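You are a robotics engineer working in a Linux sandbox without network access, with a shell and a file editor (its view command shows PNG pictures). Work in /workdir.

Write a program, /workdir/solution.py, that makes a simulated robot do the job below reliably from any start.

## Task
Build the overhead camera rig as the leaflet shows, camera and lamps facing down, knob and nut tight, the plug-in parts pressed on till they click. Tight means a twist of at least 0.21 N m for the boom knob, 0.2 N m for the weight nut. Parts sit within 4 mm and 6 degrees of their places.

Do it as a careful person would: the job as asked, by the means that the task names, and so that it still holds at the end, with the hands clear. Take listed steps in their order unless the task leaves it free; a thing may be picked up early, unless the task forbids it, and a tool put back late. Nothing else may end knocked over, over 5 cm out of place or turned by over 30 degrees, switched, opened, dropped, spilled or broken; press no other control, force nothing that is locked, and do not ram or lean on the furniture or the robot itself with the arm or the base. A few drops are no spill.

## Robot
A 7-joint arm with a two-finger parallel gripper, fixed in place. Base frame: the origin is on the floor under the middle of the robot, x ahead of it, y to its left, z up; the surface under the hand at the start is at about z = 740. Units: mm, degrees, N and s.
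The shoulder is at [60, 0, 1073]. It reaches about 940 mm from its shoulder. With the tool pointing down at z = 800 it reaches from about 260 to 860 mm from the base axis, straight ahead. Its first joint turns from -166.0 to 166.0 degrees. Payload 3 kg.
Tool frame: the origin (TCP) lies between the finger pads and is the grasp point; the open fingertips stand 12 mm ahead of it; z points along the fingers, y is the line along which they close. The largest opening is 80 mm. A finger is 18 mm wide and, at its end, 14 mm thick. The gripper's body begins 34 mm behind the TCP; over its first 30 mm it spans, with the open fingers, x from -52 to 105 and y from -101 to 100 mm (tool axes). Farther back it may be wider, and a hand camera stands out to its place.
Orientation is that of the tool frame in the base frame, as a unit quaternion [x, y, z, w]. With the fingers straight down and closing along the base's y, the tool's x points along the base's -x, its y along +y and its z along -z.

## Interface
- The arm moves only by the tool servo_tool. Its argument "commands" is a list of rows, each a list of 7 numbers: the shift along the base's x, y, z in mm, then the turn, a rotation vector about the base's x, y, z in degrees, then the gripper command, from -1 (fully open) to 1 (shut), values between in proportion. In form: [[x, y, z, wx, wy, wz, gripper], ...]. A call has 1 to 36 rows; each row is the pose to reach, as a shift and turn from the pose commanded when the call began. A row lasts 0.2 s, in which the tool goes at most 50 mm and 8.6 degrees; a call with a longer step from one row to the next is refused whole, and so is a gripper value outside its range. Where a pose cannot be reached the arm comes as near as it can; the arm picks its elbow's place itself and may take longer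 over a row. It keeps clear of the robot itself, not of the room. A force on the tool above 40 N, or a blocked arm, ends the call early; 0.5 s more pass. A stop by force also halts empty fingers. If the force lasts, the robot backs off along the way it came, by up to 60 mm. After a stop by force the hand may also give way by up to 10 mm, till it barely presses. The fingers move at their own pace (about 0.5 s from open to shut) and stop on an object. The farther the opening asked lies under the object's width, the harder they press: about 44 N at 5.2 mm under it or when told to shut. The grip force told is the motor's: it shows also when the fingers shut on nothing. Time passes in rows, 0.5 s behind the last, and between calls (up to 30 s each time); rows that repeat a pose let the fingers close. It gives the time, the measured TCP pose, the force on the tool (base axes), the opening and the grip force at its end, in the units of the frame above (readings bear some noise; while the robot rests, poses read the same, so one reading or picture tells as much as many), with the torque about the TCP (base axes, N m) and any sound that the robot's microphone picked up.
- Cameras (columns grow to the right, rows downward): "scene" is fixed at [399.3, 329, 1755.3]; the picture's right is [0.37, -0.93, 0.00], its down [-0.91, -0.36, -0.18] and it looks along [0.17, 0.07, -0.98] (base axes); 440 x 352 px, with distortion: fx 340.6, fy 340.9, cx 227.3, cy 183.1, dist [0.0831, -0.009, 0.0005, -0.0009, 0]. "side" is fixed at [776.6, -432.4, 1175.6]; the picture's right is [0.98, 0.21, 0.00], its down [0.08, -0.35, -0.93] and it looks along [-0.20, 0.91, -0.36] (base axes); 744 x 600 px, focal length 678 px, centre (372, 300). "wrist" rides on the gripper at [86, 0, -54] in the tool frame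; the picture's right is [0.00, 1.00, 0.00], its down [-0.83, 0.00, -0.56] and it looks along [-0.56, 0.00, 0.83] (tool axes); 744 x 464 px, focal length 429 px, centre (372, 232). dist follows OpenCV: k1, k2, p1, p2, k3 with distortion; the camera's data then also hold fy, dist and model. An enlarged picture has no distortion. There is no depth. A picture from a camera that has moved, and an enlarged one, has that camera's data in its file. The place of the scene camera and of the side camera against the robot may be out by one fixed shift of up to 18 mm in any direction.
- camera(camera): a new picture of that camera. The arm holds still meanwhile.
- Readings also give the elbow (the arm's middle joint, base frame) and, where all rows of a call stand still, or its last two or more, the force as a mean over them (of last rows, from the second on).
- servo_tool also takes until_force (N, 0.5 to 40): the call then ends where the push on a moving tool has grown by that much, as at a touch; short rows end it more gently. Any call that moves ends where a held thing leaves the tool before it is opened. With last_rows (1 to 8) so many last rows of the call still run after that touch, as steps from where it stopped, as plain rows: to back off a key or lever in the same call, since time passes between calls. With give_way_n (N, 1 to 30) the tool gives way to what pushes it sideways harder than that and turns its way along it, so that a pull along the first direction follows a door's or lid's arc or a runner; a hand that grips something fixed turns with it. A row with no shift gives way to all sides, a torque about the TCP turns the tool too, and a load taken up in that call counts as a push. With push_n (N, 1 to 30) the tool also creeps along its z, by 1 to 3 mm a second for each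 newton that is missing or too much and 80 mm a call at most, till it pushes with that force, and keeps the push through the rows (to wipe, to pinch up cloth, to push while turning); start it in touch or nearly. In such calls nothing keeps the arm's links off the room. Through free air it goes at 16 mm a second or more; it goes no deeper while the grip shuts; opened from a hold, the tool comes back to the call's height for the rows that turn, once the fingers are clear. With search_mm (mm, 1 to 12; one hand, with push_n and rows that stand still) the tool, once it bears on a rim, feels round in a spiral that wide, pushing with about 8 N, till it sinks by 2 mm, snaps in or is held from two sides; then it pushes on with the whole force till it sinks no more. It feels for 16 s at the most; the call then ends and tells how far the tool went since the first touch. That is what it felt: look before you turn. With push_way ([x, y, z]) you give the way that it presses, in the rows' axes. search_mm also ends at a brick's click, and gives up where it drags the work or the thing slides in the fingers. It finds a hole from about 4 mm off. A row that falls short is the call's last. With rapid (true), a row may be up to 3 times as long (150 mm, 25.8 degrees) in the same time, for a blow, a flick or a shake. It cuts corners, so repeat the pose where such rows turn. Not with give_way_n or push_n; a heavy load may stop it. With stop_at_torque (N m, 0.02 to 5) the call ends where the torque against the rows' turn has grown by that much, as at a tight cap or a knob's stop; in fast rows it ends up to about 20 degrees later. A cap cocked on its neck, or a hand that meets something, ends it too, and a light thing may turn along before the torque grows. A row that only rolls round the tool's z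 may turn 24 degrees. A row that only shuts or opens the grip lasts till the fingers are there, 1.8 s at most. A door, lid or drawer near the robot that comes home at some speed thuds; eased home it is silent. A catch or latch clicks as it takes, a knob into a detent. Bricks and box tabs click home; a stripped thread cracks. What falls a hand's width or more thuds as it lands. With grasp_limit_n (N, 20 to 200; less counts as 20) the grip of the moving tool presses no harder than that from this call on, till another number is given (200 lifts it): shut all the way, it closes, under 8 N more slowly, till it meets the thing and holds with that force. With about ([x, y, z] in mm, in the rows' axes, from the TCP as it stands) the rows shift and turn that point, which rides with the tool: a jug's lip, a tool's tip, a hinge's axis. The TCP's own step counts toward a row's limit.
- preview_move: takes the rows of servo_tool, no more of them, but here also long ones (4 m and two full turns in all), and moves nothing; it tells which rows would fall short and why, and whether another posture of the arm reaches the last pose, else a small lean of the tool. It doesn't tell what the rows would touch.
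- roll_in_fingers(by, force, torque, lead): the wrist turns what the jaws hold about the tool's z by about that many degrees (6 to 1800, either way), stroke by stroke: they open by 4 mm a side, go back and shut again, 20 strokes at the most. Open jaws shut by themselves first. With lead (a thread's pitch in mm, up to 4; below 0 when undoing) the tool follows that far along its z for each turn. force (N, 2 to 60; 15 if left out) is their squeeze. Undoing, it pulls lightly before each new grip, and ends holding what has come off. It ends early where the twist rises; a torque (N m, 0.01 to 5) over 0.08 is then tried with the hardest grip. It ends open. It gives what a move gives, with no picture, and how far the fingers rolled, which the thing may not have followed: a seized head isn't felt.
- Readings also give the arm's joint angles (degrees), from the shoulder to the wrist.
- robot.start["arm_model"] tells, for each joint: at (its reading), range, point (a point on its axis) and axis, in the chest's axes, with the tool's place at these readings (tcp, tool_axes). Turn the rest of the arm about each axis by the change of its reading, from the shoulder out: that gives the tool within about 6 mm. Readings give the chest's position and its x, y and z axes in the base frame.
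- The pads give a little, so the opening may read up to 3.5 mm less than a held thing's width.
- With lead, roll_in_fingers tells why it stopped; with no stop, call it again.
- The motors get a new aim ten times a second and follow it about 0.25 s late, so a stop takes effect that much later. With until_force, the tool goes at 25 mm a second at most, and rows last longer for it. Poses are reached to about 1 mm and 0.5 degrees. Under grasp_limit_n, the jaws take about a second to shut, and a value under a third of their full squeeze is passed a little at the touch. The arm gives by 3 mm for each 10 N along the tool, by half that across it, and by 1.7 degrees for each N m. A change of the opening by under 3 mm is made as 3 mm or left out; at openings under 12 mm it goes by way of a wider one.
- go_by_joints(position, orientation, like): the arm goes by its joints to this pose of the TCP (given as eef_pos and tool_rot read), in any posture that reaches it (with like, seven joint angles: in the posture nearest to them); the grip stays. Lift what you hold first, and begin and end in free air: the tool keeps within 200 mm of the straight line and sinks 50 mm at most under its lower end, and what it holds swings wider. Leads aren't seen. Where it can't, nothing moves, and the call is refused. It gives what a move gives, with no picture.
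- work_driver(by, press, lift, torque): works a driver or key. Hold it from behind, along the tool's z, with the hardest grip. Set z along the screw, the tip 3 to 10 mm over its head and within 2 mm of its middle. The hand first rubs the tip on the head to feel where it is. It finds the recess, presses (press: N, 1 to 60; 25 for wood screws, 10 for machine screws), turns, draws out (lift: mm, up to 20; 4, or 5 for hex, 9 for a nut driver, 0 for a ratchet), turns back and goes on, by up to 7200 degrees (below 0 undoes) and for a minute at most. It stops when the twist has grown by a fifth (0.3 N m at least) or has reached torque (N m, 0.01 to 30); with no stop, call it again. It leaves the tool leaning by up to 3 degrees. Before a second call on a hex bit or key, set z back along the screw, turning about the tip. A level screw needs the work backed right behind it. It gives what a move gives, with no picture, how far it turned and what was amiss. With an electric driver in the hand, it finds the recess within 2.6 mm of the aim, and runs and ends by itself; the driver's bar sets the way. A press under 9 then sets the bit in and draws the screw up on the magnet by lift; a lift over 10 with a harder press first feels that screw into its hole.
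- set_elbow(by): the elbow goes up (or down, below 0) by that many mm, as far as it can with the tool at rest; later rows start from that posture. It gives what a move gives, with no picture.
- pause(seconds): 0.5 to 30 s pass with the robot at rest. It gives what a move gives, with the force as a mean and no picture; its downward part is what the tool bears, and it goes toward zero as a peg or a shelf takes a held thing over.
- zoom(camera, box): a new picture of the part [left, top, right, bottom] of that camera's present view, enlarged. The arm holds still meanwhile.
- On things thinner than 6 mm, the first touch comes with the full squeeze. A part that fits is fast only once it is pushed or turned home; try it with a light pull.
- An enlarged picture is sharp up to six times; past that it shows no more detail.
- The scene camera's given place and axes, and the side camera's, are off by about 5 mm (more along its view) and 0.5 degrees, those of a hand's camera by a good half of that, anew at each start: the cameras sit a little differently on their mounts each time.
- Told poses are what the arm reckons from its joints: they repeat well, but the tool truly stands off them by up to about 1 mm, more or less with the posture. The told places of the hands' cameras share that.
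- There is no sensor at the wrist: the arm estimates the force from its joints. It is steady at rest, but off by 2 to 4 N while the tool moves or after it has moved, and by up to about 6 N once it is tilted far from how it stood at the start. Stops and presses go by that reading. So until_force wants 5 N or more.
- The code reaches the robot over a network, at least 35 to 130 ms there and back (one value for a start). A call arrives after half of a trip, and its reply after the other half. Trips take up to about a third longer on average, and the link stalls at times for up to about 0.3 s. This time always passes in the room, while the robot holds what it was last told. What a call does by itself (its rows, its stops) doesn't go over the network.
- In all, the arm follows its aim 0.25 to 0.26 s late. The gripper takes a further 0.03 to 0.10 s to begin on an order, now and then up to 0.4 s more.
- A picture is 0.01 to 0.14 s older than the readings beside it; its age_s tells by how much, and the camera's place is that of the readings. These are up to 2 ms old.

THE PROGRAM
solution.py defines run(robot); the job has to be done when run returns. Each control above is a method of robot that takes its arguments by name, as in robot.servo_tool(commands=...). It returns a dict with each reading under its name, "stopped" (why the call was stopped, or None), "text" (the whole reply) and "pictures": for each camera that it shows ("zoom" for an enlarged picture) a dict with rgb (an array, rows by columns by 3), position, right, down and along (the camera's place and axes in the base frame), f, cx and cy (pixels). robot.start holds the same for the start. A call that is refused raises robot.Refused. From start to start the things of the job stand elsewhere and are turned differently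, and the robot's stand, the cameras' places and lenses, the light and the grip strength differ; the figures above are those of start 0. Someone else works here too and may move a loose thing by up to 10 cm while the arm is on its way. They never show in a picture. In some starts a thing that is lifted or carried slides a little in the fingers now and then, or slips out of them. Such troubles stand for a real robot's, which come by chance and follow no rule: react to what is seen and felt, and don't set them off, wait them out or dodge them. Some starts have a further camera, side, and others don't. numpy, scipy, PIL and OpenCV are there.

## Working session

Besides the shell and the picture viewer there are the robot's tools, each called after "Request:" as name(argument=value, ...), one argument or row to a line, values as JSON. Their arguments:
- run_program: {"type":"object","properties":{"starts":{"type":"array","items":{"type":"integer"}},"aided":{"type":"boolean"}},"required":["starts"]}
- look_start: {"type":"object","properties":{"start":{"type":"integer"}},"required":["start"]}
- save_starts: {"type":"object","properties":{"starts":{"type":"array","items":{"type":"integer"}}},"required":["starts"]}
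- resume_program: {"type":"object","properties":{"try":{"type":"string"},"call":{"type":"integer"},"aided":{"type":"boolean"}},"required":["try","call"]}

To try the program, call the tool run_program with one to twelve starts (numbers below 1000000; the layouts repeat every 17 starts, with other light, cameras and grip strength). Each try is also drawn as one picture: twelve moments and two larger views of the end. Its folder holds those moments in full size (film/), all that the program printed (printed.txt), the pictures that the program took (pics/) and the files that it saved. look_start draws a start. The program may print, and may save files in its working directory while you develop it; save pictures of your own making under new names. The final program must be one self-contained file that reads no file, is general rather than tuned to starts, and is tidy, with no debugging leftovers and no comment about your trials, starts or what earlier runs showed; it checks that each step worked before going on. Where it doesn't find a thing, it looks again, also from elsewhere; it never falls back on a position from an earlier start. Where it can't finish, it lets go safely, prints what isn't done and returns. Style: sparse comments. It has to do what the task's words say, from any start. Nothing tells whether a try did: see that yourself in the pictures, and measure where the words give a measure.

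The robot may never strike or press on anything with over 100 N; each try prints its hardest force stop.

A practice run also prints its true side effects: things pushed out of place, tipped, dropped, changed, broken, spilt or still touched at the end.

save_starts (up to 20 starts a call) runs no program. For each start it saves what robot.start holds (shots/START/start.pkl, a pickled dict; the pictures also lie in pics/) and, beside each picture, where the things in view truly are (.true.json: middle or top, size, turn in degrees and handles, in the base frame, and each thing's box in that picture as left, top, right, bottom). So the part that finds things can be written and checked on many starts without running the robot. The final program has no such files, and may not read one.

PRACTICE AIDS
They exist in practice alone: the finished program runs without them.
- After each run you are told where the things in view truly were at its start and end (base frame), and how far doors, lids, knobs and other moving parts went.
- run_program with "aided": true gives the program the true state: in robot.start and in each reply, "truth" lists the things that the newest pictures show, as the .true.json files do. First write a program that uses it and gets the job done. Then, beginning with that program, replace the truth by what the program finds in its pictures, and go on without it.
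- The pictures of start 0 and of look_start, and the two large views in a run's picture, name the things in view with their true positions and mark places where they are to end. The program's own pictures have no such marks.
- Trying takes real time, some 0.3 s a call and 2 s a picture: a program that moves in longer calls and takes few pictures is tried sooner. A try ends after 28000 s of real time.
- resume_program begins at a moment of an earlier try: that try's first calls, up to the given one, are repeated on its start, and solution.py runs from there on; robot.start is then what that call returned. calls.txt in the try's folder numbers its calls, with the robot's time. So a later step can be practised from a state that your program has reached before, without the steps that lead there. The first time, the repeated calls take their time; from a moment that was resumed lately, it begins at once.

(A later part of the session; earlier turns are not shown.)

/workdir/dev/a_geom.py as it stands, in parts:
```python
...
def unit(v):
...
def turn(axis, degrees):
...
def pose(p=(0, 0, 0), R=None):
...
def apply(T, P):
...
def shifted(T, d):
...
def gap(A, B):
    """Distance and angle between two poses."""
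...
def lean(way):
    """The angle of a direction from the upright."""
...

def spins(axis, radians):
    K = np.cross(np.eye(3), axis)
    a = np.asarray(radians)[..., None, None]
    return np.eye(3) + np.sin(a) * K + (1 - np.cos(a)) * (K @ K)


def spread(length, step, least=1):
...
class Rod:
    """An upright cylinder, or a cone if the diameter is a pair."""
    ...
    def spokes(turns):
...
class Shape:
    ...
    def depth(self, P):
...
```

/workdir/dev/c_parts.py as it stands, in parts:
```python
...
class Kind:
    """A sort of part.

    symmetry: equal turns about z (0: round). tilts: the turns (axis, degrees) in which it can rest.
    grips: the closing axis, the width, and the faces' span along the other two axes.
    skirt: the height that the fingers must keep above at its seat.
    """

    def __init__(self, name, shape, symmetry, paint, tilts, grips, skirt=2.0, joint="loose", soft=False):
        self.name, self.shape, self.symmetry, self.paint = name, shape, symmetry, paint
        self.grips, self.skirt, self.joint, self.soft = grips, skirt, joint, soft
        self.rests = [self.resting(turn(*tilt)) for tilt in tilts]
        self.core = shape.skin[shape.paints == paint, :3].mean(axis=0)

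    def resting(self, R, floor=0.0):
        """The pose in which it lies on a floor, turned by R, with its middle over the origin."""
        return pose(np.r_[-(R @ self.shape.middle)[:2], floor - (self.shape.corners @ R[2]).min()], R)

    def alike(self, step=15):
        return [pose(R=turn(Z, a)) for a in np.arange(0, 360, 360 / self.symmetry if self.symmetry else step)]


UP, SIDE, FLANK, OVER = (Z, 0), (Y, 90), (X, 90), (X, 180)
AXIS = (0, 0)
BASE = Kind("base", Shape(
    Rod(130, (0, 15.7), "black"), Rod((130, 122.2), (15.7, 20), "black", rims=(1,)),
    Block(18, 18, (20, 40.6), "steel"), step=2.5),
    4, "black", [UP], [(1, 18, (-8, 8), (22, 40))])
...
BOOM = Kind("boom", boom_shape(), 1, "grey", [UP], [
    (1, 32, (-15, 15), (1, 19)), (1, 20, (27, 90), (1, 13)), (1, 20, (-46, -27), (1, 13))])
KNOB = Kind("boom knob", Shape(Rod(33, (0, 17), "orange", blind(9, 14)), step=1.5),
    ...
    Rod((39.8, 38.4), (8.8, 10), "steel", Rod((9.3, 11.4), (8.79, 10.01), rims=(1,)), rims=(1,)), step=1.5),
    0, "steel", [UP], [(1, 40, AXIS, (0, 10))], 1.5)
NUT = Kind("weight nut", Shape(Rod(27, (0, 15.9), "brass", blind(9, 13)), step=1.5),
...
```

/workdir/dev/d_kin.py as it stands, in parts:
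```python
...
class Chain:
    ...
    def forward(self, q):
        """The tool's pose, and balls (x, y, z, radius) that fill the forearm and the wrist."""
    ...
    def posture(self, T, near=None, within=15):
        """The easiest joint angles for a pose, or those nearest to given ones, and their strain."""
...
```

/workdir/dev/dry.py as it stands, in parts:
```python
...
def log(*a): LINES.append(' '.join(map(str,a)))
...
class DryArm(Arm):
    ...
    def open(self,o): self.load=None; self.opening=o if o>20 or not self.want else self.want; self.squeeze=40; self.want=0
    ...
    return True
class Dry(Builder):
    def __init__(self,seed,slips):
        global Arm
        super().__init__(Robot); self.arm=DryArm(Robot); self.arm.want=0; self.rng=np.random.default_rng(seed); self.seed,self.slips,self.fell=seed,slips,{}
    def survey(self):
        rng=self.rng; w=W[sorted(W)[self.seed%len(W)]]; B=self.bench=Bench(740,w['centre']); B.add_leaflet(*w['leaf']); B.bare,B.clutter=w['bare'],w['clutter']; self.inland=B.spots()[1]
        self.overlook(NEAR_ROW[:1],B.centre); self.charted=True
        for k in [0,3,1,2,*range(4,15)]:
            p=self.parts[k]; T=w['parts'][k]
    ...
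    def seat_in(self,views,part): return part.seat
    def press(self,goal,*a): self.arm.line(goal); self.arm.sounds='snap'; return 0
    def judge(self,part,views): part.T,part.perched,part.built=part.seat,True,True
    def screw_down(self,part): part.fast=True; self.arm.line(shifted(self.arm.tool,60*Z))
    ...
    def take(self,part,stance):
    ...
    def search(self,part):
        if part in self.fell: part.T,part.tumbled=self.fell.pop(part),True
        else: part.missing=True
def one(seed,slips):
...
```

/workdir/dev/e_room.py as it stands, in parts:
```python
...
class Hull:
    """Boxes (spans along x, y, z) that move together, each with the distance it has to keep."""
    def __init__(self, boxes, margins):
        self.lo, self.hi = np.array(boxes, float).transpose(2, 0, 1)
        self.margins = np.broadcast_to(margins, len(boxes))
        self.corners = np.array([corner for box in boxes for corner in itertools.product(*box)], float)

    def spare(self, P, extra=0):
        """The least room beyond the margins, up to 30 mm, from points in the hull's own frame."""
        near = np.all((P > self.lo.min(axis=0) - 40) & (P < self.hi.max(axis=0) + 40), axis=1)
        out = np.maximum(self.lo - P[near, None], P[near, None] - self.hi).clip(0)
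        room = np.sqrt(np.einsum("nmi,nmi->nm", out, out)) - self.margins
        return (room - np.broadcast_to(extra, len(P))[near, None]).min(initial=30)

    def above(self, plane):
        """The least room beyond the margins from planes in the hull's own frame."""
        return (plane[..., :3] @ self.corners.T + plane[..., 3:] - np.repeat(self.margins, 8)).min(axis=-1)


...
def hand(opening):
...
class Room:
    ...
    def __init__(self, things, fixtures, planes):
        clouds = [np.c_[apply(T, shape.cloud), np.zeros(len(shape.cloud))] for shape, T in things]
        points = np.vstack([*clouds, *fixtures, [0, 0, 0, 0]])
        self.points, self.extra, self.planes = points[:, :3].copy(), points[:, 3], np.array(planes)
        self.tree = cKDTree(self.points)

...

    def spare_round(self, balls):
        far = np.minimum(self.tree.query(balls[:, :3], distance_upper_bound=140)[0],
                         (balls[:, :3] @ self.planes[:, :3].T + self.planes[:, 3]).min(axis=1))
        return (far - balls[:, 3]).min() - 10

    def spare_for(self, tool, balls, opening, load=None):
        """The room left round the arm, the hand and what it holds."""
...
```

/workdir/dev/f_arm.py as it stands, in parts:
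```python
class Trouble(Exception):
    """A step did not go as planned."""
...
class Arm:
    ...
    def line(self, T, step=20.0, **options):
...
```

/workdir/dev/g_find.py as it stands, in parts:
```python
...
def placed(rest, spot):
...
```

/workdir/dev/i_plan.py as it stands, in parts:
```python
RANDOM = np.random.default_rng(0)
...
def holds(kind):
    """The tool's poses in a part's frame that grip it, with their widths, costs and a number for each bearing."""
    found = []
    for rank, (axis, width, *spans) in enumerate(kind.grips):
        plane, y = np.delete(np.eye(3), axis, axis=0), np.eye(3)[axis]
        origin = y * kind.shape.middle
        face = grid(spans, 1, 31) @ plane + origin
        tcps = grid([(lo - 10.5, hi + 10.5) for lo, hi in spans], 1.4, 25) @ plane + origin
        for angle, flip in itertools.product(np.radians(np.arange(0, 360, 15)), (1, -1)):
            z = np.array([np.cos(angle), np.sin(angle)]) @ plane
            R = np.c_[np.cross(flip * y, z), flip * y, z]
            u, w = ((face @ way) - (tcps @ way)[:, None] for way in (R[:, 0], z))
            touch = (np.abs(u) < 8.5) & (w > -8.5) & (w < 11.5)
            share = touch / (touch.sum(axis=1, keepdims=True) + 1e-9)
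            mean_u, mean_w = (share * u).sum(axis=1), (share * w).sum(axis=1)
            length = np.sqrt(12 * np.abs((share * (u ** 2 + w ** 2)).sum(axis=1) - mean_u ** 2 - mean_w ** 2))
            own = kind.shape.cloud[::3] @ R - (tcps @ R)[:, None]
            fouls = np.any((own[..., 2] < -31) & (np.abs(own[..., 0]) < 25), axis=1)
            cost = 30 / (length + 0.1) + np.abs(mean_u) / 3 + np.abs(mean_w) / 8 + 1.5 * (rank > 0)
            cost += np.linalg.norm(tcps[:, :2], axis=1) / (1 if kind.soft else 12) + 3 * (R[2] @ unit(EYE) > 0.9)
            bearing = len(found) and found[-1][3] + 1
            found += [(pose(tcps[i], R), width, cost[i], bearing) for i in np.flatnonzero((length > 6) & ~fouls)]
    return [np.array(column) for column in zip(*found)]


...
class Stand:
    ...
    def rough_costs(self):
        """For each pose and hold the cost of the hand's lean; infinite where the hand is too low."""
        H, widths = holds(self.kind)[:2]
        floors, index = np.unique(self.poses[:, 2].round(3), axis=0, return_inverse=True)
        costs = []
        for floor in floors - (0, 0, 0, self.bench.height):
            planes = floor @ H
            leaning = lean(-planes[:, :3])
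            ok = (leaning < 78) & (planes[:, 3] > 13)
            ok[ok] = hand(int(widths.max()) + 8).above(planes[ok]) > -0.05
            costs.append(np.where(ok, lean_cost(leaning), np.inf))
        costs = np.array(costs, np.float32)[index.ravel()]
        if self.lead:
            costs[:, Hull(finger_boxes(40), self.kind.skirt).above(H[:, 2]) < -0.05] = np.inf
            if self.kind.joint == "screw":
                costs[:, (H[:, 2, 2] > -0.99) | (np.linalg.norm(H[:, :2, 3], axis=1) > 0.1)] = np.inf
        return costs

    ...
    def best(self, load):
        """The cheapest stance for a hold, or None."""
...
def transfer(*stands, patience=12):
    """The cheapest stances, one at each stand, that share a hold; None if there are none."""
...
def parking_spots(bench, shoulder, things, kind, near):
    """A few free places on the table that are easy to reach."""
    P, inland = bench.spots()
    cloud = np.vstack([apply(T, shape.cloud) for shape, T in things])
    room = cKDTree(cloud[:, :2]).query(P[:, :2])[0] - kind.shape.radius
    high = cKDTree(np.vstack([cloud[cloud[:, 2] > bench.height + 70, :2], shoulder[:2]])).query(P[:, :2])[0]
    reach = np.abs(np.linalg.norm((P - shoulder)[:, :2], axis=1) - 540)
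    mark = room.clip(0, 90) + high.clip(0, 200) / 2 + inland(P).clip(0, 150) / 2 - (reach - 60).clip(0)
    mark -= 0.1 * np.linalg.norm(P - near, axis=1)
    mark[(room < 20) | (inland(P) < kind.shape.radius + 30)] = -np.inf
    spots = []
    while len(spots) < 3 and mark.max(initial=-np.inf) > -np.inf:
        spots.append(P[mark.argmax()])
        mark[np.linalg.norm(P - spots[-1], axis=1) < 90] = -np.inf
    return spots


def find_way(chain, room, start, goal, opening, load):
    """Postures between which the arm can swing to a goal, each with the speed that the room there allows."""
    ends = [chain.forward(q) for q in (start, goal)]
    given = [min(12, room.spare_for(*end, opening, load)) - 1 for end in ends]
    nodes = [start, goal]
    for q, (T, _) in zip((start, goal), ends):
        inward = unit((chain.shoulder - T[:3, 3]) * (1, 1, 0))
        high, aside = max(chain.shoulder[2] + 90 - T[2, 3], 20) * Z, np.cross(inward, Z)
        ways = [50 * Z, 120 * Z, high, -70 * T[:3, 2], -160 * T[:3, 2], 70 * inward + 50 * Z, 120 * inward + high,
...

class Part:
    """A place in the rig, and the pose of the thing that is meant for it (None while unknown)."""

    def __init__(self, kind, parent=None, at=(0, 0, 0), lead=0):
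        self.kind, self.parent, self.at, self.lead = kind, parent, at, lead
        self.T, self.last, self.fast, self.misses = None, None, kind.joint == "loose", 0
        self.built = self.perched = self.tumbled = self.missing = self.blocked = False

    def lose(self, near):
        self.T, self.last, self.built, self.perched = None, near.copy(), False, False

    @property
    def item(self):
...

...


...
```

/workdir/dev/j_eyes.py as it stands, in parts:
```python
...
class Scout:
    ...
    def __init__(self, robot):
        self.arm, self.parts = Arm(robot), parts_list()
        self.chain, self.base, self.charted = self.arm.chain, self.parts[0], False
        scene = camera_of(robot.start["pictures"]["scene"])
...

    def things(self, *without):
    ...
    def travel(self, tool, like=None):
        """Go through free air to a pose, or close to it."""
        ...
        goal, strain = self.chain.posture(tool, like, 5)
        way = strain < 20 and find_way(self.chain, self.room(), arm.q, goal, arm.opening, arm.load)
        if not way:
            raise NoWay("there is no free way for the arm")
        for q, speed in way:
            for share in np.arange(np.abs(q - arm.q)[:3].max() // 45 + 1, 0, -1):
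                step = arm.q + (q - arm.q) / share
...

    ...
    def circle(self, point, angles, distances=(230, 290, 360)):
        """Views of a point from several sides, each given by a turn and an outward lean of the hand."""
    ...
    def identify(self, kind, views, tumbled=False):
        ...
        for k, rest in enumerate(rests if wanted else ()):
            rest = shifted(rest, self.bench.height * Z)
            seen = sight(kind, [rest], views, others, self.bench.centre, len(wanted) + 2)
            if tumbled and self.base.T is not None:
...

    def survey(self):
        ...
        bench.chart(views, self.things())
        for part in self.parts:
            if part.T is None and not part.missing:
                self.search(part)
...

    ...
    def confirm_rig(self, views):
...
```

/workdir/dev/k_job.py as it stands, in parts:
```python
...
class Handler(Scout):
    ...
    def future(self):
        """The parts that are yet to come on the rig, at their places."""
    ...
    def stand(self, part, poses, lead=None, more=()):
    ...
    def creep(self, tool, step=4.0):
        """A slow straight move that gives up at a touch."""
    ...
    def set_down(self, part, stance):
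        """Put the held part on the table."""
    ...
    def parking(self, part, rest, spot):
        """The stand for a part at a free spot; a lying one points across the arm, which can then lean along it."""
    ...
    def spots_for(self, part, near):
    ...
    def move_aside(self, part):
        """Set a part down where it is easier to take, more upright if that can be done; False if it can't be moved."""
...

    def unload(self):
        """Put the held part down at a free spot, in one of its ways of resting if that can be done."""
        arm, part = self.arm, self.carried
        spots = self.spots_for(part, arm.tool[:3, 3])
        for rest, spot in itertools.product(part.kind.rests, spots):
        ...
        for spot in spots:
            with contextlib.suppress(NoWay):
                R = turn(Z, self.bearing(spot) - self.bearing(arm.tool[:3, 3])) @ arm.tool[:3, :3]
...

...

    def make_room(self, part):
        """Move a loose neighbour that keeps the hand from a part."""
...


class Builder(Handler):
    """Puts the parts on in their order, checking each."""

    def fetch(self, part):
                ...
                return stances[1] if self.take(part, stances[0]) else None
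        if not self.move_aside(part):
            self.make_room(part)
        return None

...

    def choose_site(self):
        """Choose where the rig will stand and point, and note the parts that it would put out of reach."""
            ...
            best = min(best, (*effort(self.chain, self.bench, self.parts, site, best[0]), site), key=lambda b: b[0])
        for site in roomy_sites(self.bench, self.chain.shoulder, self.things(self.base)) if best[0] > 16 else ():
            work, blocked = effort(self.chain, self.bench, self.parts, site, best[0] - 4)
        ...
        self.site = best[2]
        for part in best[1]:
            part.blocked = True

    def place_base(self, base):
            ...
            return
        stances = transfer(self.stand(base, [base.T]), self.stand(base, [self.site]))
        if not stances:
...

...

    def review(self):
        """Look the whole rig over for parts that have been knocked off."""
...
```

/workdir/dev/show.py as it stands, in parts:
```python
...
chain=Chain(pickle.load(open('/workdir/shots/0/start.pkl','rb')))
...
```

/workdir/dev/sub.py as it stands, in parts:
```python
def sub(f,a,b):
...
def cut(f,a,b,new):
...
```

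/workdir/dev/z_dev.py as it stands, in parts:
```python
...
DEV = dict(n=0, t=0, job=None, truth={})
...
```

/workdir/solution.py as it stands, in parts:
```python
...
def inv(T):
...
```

```bash
cd /workdir; cat > /tmp/e.py <<'E'
exec(open('/workdir/dev/sub.py').read())
cut('e_room.py','    def spare(self, P, extra=0):','    def above(self, plane):','''    def spare(self, P, extra=0):
        """The least room beyond the margins, up to 15 mm, from points in the hull's own frame."""
        P = np.ascontiguousarray(P.T, np.float32)
        near = np.all((P > self.lo.min(axis=0) - 25) & (P < self.hi.max(axis=0) + 25), axis=0)
        out = np.maximum(np.maximum(self.lo - P[:, near], P[:, near] - self.hi), 0)
        room = (np.sqrt(np.sum(out * out, axis=1)) - self.margins[:, None]).min(axis=0)
        return float((room - np.broadcast_to(extra, len(near))[near]).min(initial=15))

''')
sub('e_room.py','np.array(boxes, float).transpose(2, 0, 1)','np.array(boxes, np.float32).transpose(2, 0, 1)[..., None]')
sub('e_room.py','self.margins = np.broadcast_to(margins, len(boxes))','self.margins = np.broadcast_to(np.float32(margins), len(boxes))')
cut('e_room.py','        self.points, self.extra, self.planes','    def spare_round','''        self.tree, self.extra, self.planes = cKDTree(points[:, :3]), points[:, 3], np.array(planes)
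        self.points = np.float32([*points.T[:3], np.ones(len(points))])

    def spare(self, hull, T):
        return min(hull.spare((np.float32(inv(T)[:3]) @ self.points).T, self.extra), hull.above(self.planes @ T).min())

''')
sub('a_geom.py','''def spins(axis, radians):
    K = np.cross(np.eye(3), axis)
''','''def spins(axis, radians):
    K = np.array([[0, -axis[2], axis[1]], [axis[2], 0, -axis[0]], [-axis[1], axis[0], 0]])
''')
# ways
cut('i_plan.py','def find_way(','class Part:','''def waypoints(chain, ends, trail):
    """Sets of postures that may lie on a way between two others, the plainest first."""
    near = list(trail)
    for q in ends:
        T = chain.forward(q)[0]
        inward = unit((chain.shoulder - T[:3, 3]) * (1, 1, 0))
        high, aside = max(chain.shoulder[2] + 90 - T[2, 3], 20) * Z, np.cross(inward, Z)
        ways = [50 * Z, 120 * Z, high, -70 * T[:3, 2], -160 * T[:3, 2], 70 * inward + 50 * Z, 120 * inward + high,
                60 * aside + 50 * Z, -60 * aside + 50 * Z]
        home = pose(chain.shoulder + 100 * Z - 430 * inward, np.c_[inward, aside, -Z])
        options = [chain.posture(shifted(T, way), q, 8) for way in ways] + [chain.posture(home)]
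        near += [there for there, strain in options if strain < 14]
    yield near
    for _ in range(3):
        about = [q + RANDOM.normal(0, 5, 7) * RANDOM.uniform(0.3, 3) - (0, 5, 0, 0, 0, 0, 0) for q in ends * 25]
        high = ends[0] + RANDOM.random((20, 7)) * (ends[1] - ends[0]) - np.outer(RANDOM.uniform(10, 45, 20), np.eye(7)[1])
        near = near + [q for q in (*about, *high) if chain.strain(q) < 14]
        yield near


def find_way(chain, room, ends, opening, load, trail):
    """Postures between which the arm can swing to a goal, each with the speed that the room there allows."""
    tools, speeds = [chain.forward(q)[0] for q in ends], {}
    given = np.array([min(12, room.spare_for(*chain.forward(q), opening, load)) - 1 for q in ends])

    def speed(a, b, length):
        n, pace = int(length + np.abs(a - b).max()) // 12 + 2, 1.0
        for s in (1, 0, *RANDOM.permutation(np.arange(1, n)) / n):
            T, balls = chain.forward(a + s * (b - a))
            far = np.array([sum(gap(T, end)) for end in tools])
            spare = room.spare_for(T, balls, opening, load)
            near_self = np.linalg.norm((T[:3, 3] - chain.shoulder)[:2]) < 250
            if near_self or T[2, 2] > -0.1 or spare < min(8, *(given + 0.08 * (far - 250).clip(0))):
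                return 0
            pace = pace if spare > min(11, *(given + 0.15 * far)) else 0.3
        return pace

    usable = functools.cache(lambda *q: speed(np.array(q), np.array(q), 0))
    for points in waypoints(chain, ends, trail):
        nodes = np.array(ends + [q for q in points if usable(*q)])
        spots = np.array([chain.forward(q)[0][:3, 3] for q in nodes])
        lengths = np.linalg.norm(spots - spots[:, None], axis=2) + np.abs(nodes - nodes[:, None]).max(axis=2)
        while len(speeds) < 1500:
            costs = lengths + 90
            for leg, pace in speeds.items():
                costs[leg] = costs[leg] / pace ** 2 if pace else np.inf
            far, before = dijkstra(costs, indices=1, return_predecessors=True)
            if far[0] == np.inf:
                break
            way = [0]
            while way[-1] != 1:
                way.append(before[way[-1]])
            legs = list(zip(way, way[1:]))
            new = [leg for leg in legs if leg not in speeds]
            if not new:
                return [(nodes[leg[1]], speeds[leg]) for leg in legs]
            for a, b in {new[0], new[-1]}:
                speeds[a, b] = speeds[b, a] = speed(nodes[a], nodes[b], lengths[a, b])
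    return []


''')
sub('j_eyes.py','find_way(self.chain, self.room(), arm.q, goal, arm.opening, arm.load)','find_way(self.chain, self.room(), [arm.q, goal], arm.opening, arm.load, self.trail)')
sub('j_eyes.py','''        for q, speed in way:
''','''        self.trail = [arm.q, *(q for q, _ in way)]
        for q, speed in way:
''')
sub('j_eyes.py','self.chain, self.base, self.charted = self.arm.chain, self.parts[0], False','self.chain, self.base, self.charted, self.trail = self.arm.chain, self.parts[0], False, []')
# holds off the middle
sub('c_parts.py','''    grips: the closing axis, the width, and the faces' span along the other two axes.''','''    grips: the closing axis, the faces' places on it (or the width), and their spans along the other two axes.''')
sub('c_parts.py','(1, 20, (-46, -27), (1, 13))])','(1, 20, (-46, -27), (1, 13)),\n    (0, (113.5, 156.5), (60, 64), (1, 11)), (0, (113.5, 156.5), (-64, -60), (1, 11))])')
sub('c_parts.py','(0, 0, 0, 0)','(0, 0, 0, 0)') if 0 else None
sub('c_parts.py','''    0, "steel", [UP], [(1, 40, AXIS, (0, 10))], 1.5)''','''    0, "steel", [UP, SIDE], [(1, 40, AXIS, (0, 10)), (2, 10, (-14, 14), (-14, 14))], 1.5)''')
sub('i_plan.py','''    for rank, (axis, width, *spans) in enumerate(kind.grips):
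        plane, y = np.delete(np.eye(3), axis, axis=0), np.eye(3)[axis]
        origin = y * kind.shape.middle
''','''    for rank, (axis, faces, *spans) in enumerate(kind.grips):
        plane, y = np.delete(np.eye(3), axis, axis=0), np.eye(3)[axis]
        width, origin = (np.ptp(faces), y * np.mean(faces)) if np.ndim(faces) else (faces, y * kind.shape.middle)
''')
sub('i_plan.py','''        if self.lead:
            costs[:, Hull(''','''        if self.lead:
            costs[:, np.linalg.norm(H[:, :2, 3], axis=1) > 110] = np.inf
            costs[:, Hull(''')
# parking
cut('i_plan.py','    room = cKDTree(cloud[:, :2]).query(P[:, :2])[0] - kind','    high =','''    radius = min(kind.shape.radius, 60)
    room = cKDTree(cloud[:, :2]).query(P[:, :2])[0] - radius
''')
sub('i_plan.py','(inland(P) < kind.shape.radius + 30)','(inland(P) < radius + 30)')
sub('i_plan.py','while len(spots) < 3 and','while len(spots) < 4 and')
cut('k_job.py','        rest = shifted(rest, self.bench.height * Z)\n        more','    def unload(self)','''        poses = [placed(shifted(rest, self.bench.height * Z), (*spot[:2], yaw)) for yaw in yaws]
        inland = self.bench.spots()[1]
        near = cKDTree(np.vstack([apply(T, shape.cloud)[:, :2] for shape, T in self.things(part)]))
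        clouds = (apply(T, part.kind.shape.cloud) for T in poses)
        poses = [T for T, P in zip(poses, clouds) if inland(P).min() > 15 and near.query(P[:, :2])[0].min() > 12]
        return poses and self.stand(part, poses, more=[] if part.kind in (BASE, BOOM) else self.future())

    def parkings(self, part, rests, near):
        """Stands for a part at free spots, the best first."""
        spots = parking_spots(self.bench, self.chain.shoulder, self.things(part) + self.future(), part.kind, near)
        return filter(None, (self.parking(part, rest, spot) for rest, spot in itertools.product(rests, spots)))

    def plan_aside(self, part, patience=1):
        """Stances that set a part down where it is easier to take, more upright if that can be done."""
        source = self.stand(part, [part.T])
        rests = [r for r in sorted(part.kind.rests, key=lambda r: -r[2, 2]) if r[2, 2] > part.T[2, 2] - 0.5]
        stands = self.parkings(part, rests, part.T[:3, 3]) if transfer(source, patience=1) else ()
        return next(filter(None, (transfer(source, stand, patience=patience) for stand in stands)), None)

    def move(self, part, stances):
        """Carry out a planned move over the table; False if there is no plan."""
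        if stances:
            log("aside", part.kind.name, stances[1].T[:3, 3], round(stances[1].T[2, 2]), [round(float(s.cost), 1) for s in stances])  # DEV
        if stances and self.take(part, stances[0]):
            self.set_down(part, stances[1])
        return bool(stances)

''')
cut('k_job.py','        spots = self.spots_for(part, arm.tool[:3, 3])','            with contextlib.suppress(NoWay):','''        for stand in self.parkings(part, part.kind.rests, arm.tool[:3, 3]):
            if stance := stand.best(arm.load):
                return self.set_down(part, stance)
        for spot in parking_spots(self.bench, self.chain.shoulder, self.things(), part.kind, arm.tool[:3, 3]):
''')
cut('k_job.py','    def make_room(self, part):','class Builder','''    @contextlib.contextmanager
    def supposing(self, poses):
        """Plan as if parts had other poses, or none."""
        real = {part: part.T for part in poses}
        for part, T in poses.items():
            part.T = T
        yield
        for part, T in real.items():
            part.T = T

    def stroke(self, group, push):
        """Where the shut fingertips start to push things along, with the posture there; None if there's no room."""
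        foot, way = group[0], unit(push)
        own, side = apply(foot.T, foot.kind.shape.cloud), np.cross(Z, way)
        before, after = self.room(), self.bench.room(self.things(*group))
        leans = sorted(itertools.product((0, 25, -25, 45, -45), repeat=2), key=lambda pair: np.hypot(*pair))
        for (tilt, roll), flip in itertools.product(leans[:21], (1, -1)):
            R = turn(side, tilt) @ turn(way, roll) @ np.c_[flip * way, -flip * side, -Z]
            tool = pose(apply(foot.T, foot.kind.core) - 12 * R[:, 2], R)
            tool[2, 3] += own[:, 2].min() + 2 - hand(0).above(tool[2])
            while hand(0).spare(apply(inv(tool), own)) < 4:
                tool = shifted(tool, -2 * way)
            q, back = self.chain.posture(tool)[0], -60 * R[:, 2]
            stops = [(before, s * back) for s in (0, 0.5, 1)] + [(after, s * push) for s in (0.3, 0.6, 1.1)]
            if q is not None and all(self.fits(room, shifted(tool, d), q) for room, d in (*stops, (after, push + back))):
                return tool, q
        return None

    def fits(self, room, tool, q):
        there, strain = self.chain.posture(tool, q, 5)
        return strain < 12 and np.abs(there - q).max() < 45 and room.spare_for(*self.chain.forward(there), 0) > 0

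    def pushes(self, group):
        """The shifts over which things can slide on the table without meeting others."""
        inland, others = self.bench.spots()[1], self.things(*group)
        cloud = np.vstack([apply(part.T, part.kind.shape.cloud[::2]) for part in group])
        foot = cloud[cloud[:, 2] < cloud[:, 2].min() + 25]
        ways = RANDOM.permutation(Rod.spokes(spread(12, 1) + RANDOM.random()))
        for far, way in itertools.product((45, 90, 140), ways):
            path = np.vstack([cloud + s * way for s in range(far, 0, -10)])
            local = (apply(inv(T), path) for _, T in others)
            near = (P[np.linalg.norm(P - shape.middle, axis=1) < shape.radius] for (shape, _), P in zip(others, local))
            deepest = max(shape.depth(P).max(initial=0) for (shape, _), P in zip(others, near))
            if deepest < 2 and min(inland(foot + s * far * way).min() - 30 * s for s in (0.5, 1)) > 0:
                yield far * way

    def shove(self, group, plan):
        """Push a part, or the parts of the rig, over the table so that a plan can be made; False if no push helps."""
        arm, foot = self.arm, group[0]
        for push in self.pushes(group):
            stroke = self.stroke(group, push)
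            with self.supposing({part: shifted(part.T, push) for part in group}):
                if not (stroke and plan()):
                    continue
            tool, q = stroke
            log("shove", foot.kind.name, push, round(lean(-tool[:3, 2])))  # DEV
            arm.open(0)
            self.way_out = -tool[:3, 2]
            self.travel(shifted(tool, 60 * self.way_out), q)
            self.creep(tool)
            arm.line(shifted(tool, push + 5 * unit(push)), 3, until_force=28)
            done = (arm.tool - tool)[:3, 3] * (1, 1, 0) - 5 * unit(push)
            for part in group:
                part.T = shifted(part.T, done)
            arm.line(shifted(arm.tool, -8 * unit(push)), 4)
            arm.line(shifted(arm.tool, 60 * self.way_out), 10)
            if foot.built:
                self.confirm_rig(self.circle(apply(foot.T, 100 * Z), [(-60, -5), (60, -5)], (300, 370, 440)))
            else:
                foot.lose(apply(foot.T, foot.kind.core))
            return True
        return False

    def make_room(self, part, plan):
        """Move neighbours, the part itself or the rig so that a plan for the part can be made; False if nothing helps."""
        loose = [p for p in self.parts[1:] if p is not part and p.T is not None and not (p.built or p.perched)]
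        loose = sorted(loose, key=lambda p: cKDTree(apply(p.T, p.kind.shape.corners)).query(part.T[:3, 3])[0])[:4]
        for gone in [*([p] for p in loose), loose]:
            with self.supposing(dict.fromkeys(gone)):
                helps = plan()
            if helps and any(self.move(other, self.plan_aside(other, 4)) for other in gone):
                return True
        rig = [p for p in self.parts if p.built or p.perched]
        return any(self.shove(group, plan) for group in ([part] * (not part.perched), rig) if group)

    def loosen(self, part):
        """One move that makes a part easier to take; False if there is none."""
        return self.move(part, self.plan_aside(part, 4)) or self.make_room(part, lambda: self.plan_aside(part))


''')
sub('k_job.py','''        if not self.move_aside(part):
            self.make_room(part)
        return None''','''        if not self.loosen(part):
            raise Trouble(f"the hand can't get at the {part.kind.name}")
        return None''')
cut('k_job.py','        stances = transfer(self.stand(base, [base.T])','    def review','''
        def plan():
            return transfer(self.stand(base, [base.T]), self.stand(base, [self.site]))

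        if not (self.move(base, plan()) or self.make_room(base, plan)):
            self.choose_site(stay=True)

    def clear_away(self, part):
        part.blocked = self.loosen(part) and part.blocked

''')
sub('k_job.py','def choose_site(self):','def choose_site(self, stay=False):')
sub('k_job.py','self.things(self.base)) if best[0] > 16 else ():','self.things(self.base)) if best[0] > 16 and not stay else ():')
sub('k_job.py','''        for part in best[1]:
            part.blocked = True''','''        for part in self.parts:
            part.blocked = part in best[1]''')
sub('dry.py','''        else: part.missing=True''','''        elif part.last is not None and getattr(part,'was',None) is not None:
            T=part.was; T=shifted(T,(740.1-apply(T,part.kind.shape.corners)[:,2].min())*Z) if np.linalg.norm((apply(T,part.kind.core)-self.base.T[:3,3])[:2])>65 else T
            part.T,part.tumbled=T,True
        else: part.missing=True''')
sub('dry.py','class Dry(Builder):','''_lose=Part.lose
def lose(self,near): self.was=self.T; _lose(self,near)
Part.lose=lose
class Dry(Builder):''')
sub('dry.py',"self.arm.sounds='snap'; return 0","self.arm.sounds='snap'; return 0\n    def creep(self,tool,step=4): self.arm.stopped=None; self.arm.line(tool,10)")
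E
python3 /tmp/e.py && (timeout 560 python3 dev/dry.py 0 6 > /tmp/d1.txt 2>&1 &) ; timeout 560 python3 dev/dry.py 7 13 > /tmp/d2.txt 2>&1; sleep 5; cat /tmp/d1.txt /tmp/d2.txt
```

```text
0 0s slip0 aside0 shove0 trouble0 noway0 CRASH  (most recent call last):
  File "/workdir/dev/dry.py", line 81, in one
    try: J.work()
         ~~~~~~^^
  File "<string>", line 518, in work
  File "<string>", line 484, in choose_site
  File "<string>", line 317, in effort
  File "<string>", line 154, in transfer
  File "<string>", line 131, in best
  File "<string>", line 115, in stance
AttributeError: 'float' object has no attribute 'clip'

1 0s slip0 aside0 shove0 trouble0 noway0 CRASH  (most recent call last):
  File "/workdir/dev/dry.py", line 81, in one
    try: J.work()
         ~~~~~~^^
  File "<string>", line 518, in work
  File "<string>", line 484, in choose_site
  File "<string>", line 317, in effort
  File "<string>", line 154, in transfer
  File "<string>", line 131, in best
  File "<string>", line 115, in stance
AttributeError: 'float' object has no attribute 'clip'

2 0s slip0 aside0 shove0 trouble0 noway0 CRASH  (most recent call last):
  File "/workdir/dev/dry.py", line 81, in one
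    try: J.work()
         ~~~~~~^^
  File "<string>", line 518, in work
  File "<string>", line 484, in choose_site
  File "<string>", line 317, in effort
  File "<string>", line 154, in transfer
  File "<string>", line 131, in best
  File "<string>", line 115, in stance
AttributeError: 'float' object has no attribute 'clip'

3 0s slip0 aside0 shove0 trouble0 noway0 CRASH  (most recent call last):
  File "/workdir/dev/dry.py", line 81, in one
    try: J.work()
         ~~~~~~^^
  File "<string>", line 518, in work
  File "<string>", line 484, in choose_site
  File "<string>", line 317, in effort
  File "<string>", line 154, in transfer
  File "<string>", line 131, in best
  File "<string>", line 115, in stance
AttributeError: 'float' object has no attribute 'clip'

4 0s slip0 aside0 shove0 trouble0 noway0 CRASH  (most recent call last):
  File "/workdir/dev/dry.py", line 81, in one
    try: J.work()
         ~~~~~~^^
  File "<string>", line 518, in work
  File "<string>", line 484, in choose_site
  File "<string>", line 317, in effort
  File "<string>", line 154, in transfer
  File "<string>", line 131, in best
  File "<string>", line 115, in stance
AttributeError: 'float' object has no attribute 'clip'

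5 0s slip0 aside0 shove0 trouble0 noway0 CRASH  (most recent call last):
  File "/workdir/dev/dry.py", line 81, in one
    try: J.work()
         ~~~~~~^^
  File "<string>", line 518, in work
  File "<string>", line 484, in choose_site
  File "<string>", line 317, in effort
  File "<string>", line 154, in transfer
  File "<string>", line 131, in best
  File "<string>", line 115, in stance
AttributeError: 'float' object has no attribute 'clip'

6 0s slip0 aside0 shove0 trouble0 noway0 CRASH  (most recent call last):
  File "/workdir/dev/dry.py", line 81, in one
    try: J.work()
         ~~~~~~^^
  File "<string>", line 518, in work
  File "<string>", line 484, in choose_site
  File "<string>", line 317, in effort
  File "<string>", line 154, in transfer
  File "<string>", line 131, in best
  File "<string>", line 115, in stance
AttributeError: 'float' object has no attribute 'clip'

7 0s slip0 aside0 shove0 trouble0 noway0 CRASH  (most recent call last):
  File "/workdir/dev/dry.py", line 81, in one
    try: J.work()
         ~~~~~~^^
  File "<string>", line 518, in work
  File "<string>", line 484, in choose_site
  File "<string>", line 317, in effort
  File "<string>", line 154, in transfer
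  File "<string>", line 131, in best
  File "<string>", line 115, in stance
AttributeError: 'float' object has no attribute 'clip'

8 0s slip0 aside0 shove0 trouble0 noway0 CRASH  (most recent call last):
  File "/workdir/dev/dry.py", line 81, in one
    try: J.work()
         ~~~~~~^^
  File "<string>", line 518, in work
  File "<string>", line 484, in choose_site
  File "<string>", line 320, in effort
  File "<string>", line 154, in transfer
  File "<string>", line 131, in best
  File "<string>", line 115, in stance
AttributeError: 'float' object has no attribute 'clip'

9 0s slip0 aside0 shove0 trouble0 noway0 CRASH  (most recent call last):
  File "/workdir/dev/dry.py", line 81, in one
    try: J.work()
         ~~~~~~^^
  File "<string>", line 518, in work
  File "<string>", line 484, in choose_site
  File "<string>", line 317, in effort
  File "<string>", line 154, in transfer
  File "<string>", line 131, in best
  File "<string>", line 115, in stance
AttributeError: 'float' object has no attribute 'clip'

10 0s slip0 aside0 shove0 trouble0 noway0 CRASH  (most recent call last):
  File "/workdir/dev/dry.py", line 81, in one
    try: J.work()
         ~~~~~~^^
  File "<string>", line 518, in work
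  File "<string>", line 484, in choose_site
  File "<string>", line 317, in effort
  File "<string>", line 154, in transfer
  File "<string>", line 131, in best
  File "<string>", line 115, in stance
AttributeError: 'float' object has no attribute 'clip'

11 0s slip0 aside0 shove0 trouble0 noway0 CRASH  (most recent call last):
  File "/workdir/dev/dry.py", line 81, in one
    try: J.work()
         ~~~~~~^^
  File "<string>", line 518, in work
  File "<string>", line 484, in choose_site
  File "<string>", line 317, in effort
  File "<string>", line 154, in transfer
  File "<string>", line 131, in best
  File "<string>", line 115, in stance
AttributeError: 'float' object has no attribute 'clip'

12 0s slip0 aside0 shove0 trouble0 noway0 CRASH  (most recent call last):
  File "/workdir/dev/dry.py", line 81, in one
    try: J.work()
         ~~~~~~^^
  File "<string>", line 518, in work
  File "<string>", line 484, in choose_site
  File "<string>", line 317, in effort
  File "<string>", line 154, in transfer
  File "<string>", line 131, in best
  File "<string>", line 115, in stance
AttributeError: 'float' object has no attribute 'clip'

13 0s slip0 aside0 shove0 trouble0 noway0 CRASH  (most recent call last):
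  File "/workdir/dev/dry.py", line 81, in one
    try: J.work()
         ~~~~~~^^
  File "<string>", line 518, in work
  File "<string>", line 484, in choose_site
  File "<string>", line 317, in effort
  File "<string>", line 154, in transfer
  File "<string>", line 131, in best
  File "<string>", line 115, in stance
AttributeError: 'float' object has no attribute 'clip'
```

```bash
cd /workdir && wc -l dev/*.py && cat build.sh && grep -n "clip(0)" dev/*.py
```

```text
   208 dev/a_geom.py
   147 dev/b_view.py
    90 dev/c_parts.py
    74 dev/d_kin.py
    34 dev/dbg.py
    46 dev/dims.py
    87 dev/dry.py
    16 dev/e1.py
    38 dev/e10.py
    30 dev/e2.py
    20 dev/e3.py
    18 dev/e4.py
    39 dev/e5.py
    38 dev/e5h.py
     6 dev/e6.py
    19 dev/e7.py
    26 dev/e8.py
    19 dev/e9.py
    71 dev/e_room.py
    10 dev/env.py
   106 dev/f_arm.py
   108 dev/g_find.py
   127 dev/h_map.py
   326 dev/i_plan.py
   289 dev/j_eyes.py
   548 dev/k_job.py
    32 dev/lay.py
    17 dev/mkworlds.py
    26 dev/resume.py
    24 dev/show.py
    20 dev/stats.py
     4 dev/sub.py
    15 dev/t1.py
    12 dev/t10.py
    30 dev/t11.py
    19 dev/t12.py
    19 dev/t2.py
    75 dev/t3.py
    19 dev/t4.py
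    20 dev/t5.py
    11 dev/t6.py
    18 dev/t7.py
    16 dev/t8.py
    16 dev/t9.py
    27 dev/t_ik.py
    19 dev/top.py
    24 dev/why.py
    35 dev/x0.py
    68 dev/x1.py
    13 dev/x_foam.py
    17 dev/x_torque.py
    29 dev/y_collect.py
    26 dev/z_dev.py
  3191 total
cd /workdir/dev; for f in "$@"; do cat $f*.py; done > ../solution.py; python3 -m py_compile ../solution.py
dev/a_geom.py:164:    return np.where(rate < 0, t, 0).max(axis=1).clip(0), np.where(rate > 0, t, 1e6).min(axis=1)
dev/a_geom.py:199:                through -= (np.minimum(b, d) - np.maximum(a, c)).clip(0)
dev/d_kin.py:56:        return np.sum((1 - room / 35).clip(0) ** 3, axis=-1) * 25 + (q[..., 2] / 45) ** 2 + (q[..., 4] / 70) ** 2
dev/g_find.py:12:        weight = np.sum(N * unit(view.eye - P), axis=1).clip(0) * free[v, u]
dev/i_plan.py:115:                    cost = strain / 2 + lean_cost(lean(-tool[:3, 2])) + 2 * (1 - room / 6).clip(0)
dev/i_plan.py:176:    mark = mark - (reach - 140).clip(0) - 0.1 * np.linalg.norm(P[:, :2] - cloud.mean(axis=0), axis=1)[:, None]
dev/i_plan.py:193:    mark = room.clip(0, 90) + high.clip(0, 200) / 2 + inland(P).clip(0, 150) / 2 - (reach - 60).clip(0)
dev/i_plan.py:235:            if near_self or T[2, 2] > -0.1 or spare < min(8, *(given + 0.08 * (far - 250).clip(0))):
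dev/t12.py:14:            P=apply(inv(T),R.points); out=np.maximum(h.lo-P[:,None],P[:,None]-h.hi).clip(0); D=np.linalg.norm(out,axis=2)-h.margins-R.extra[:,None]; pi,bi=np.unravel_index(D.argmin(),D.shape)
dev/why.py:19:            P=apply(inv(T),R.points); out=np.maximum(h.lo-P[:,None],P[:,None]-h.hi).clip(0); D=np.linalg.norm(out,axis=2)-h.margins-R.extra[:,None]; pi,bi=np.unravel_index(D.argmin(),D.shape)
```

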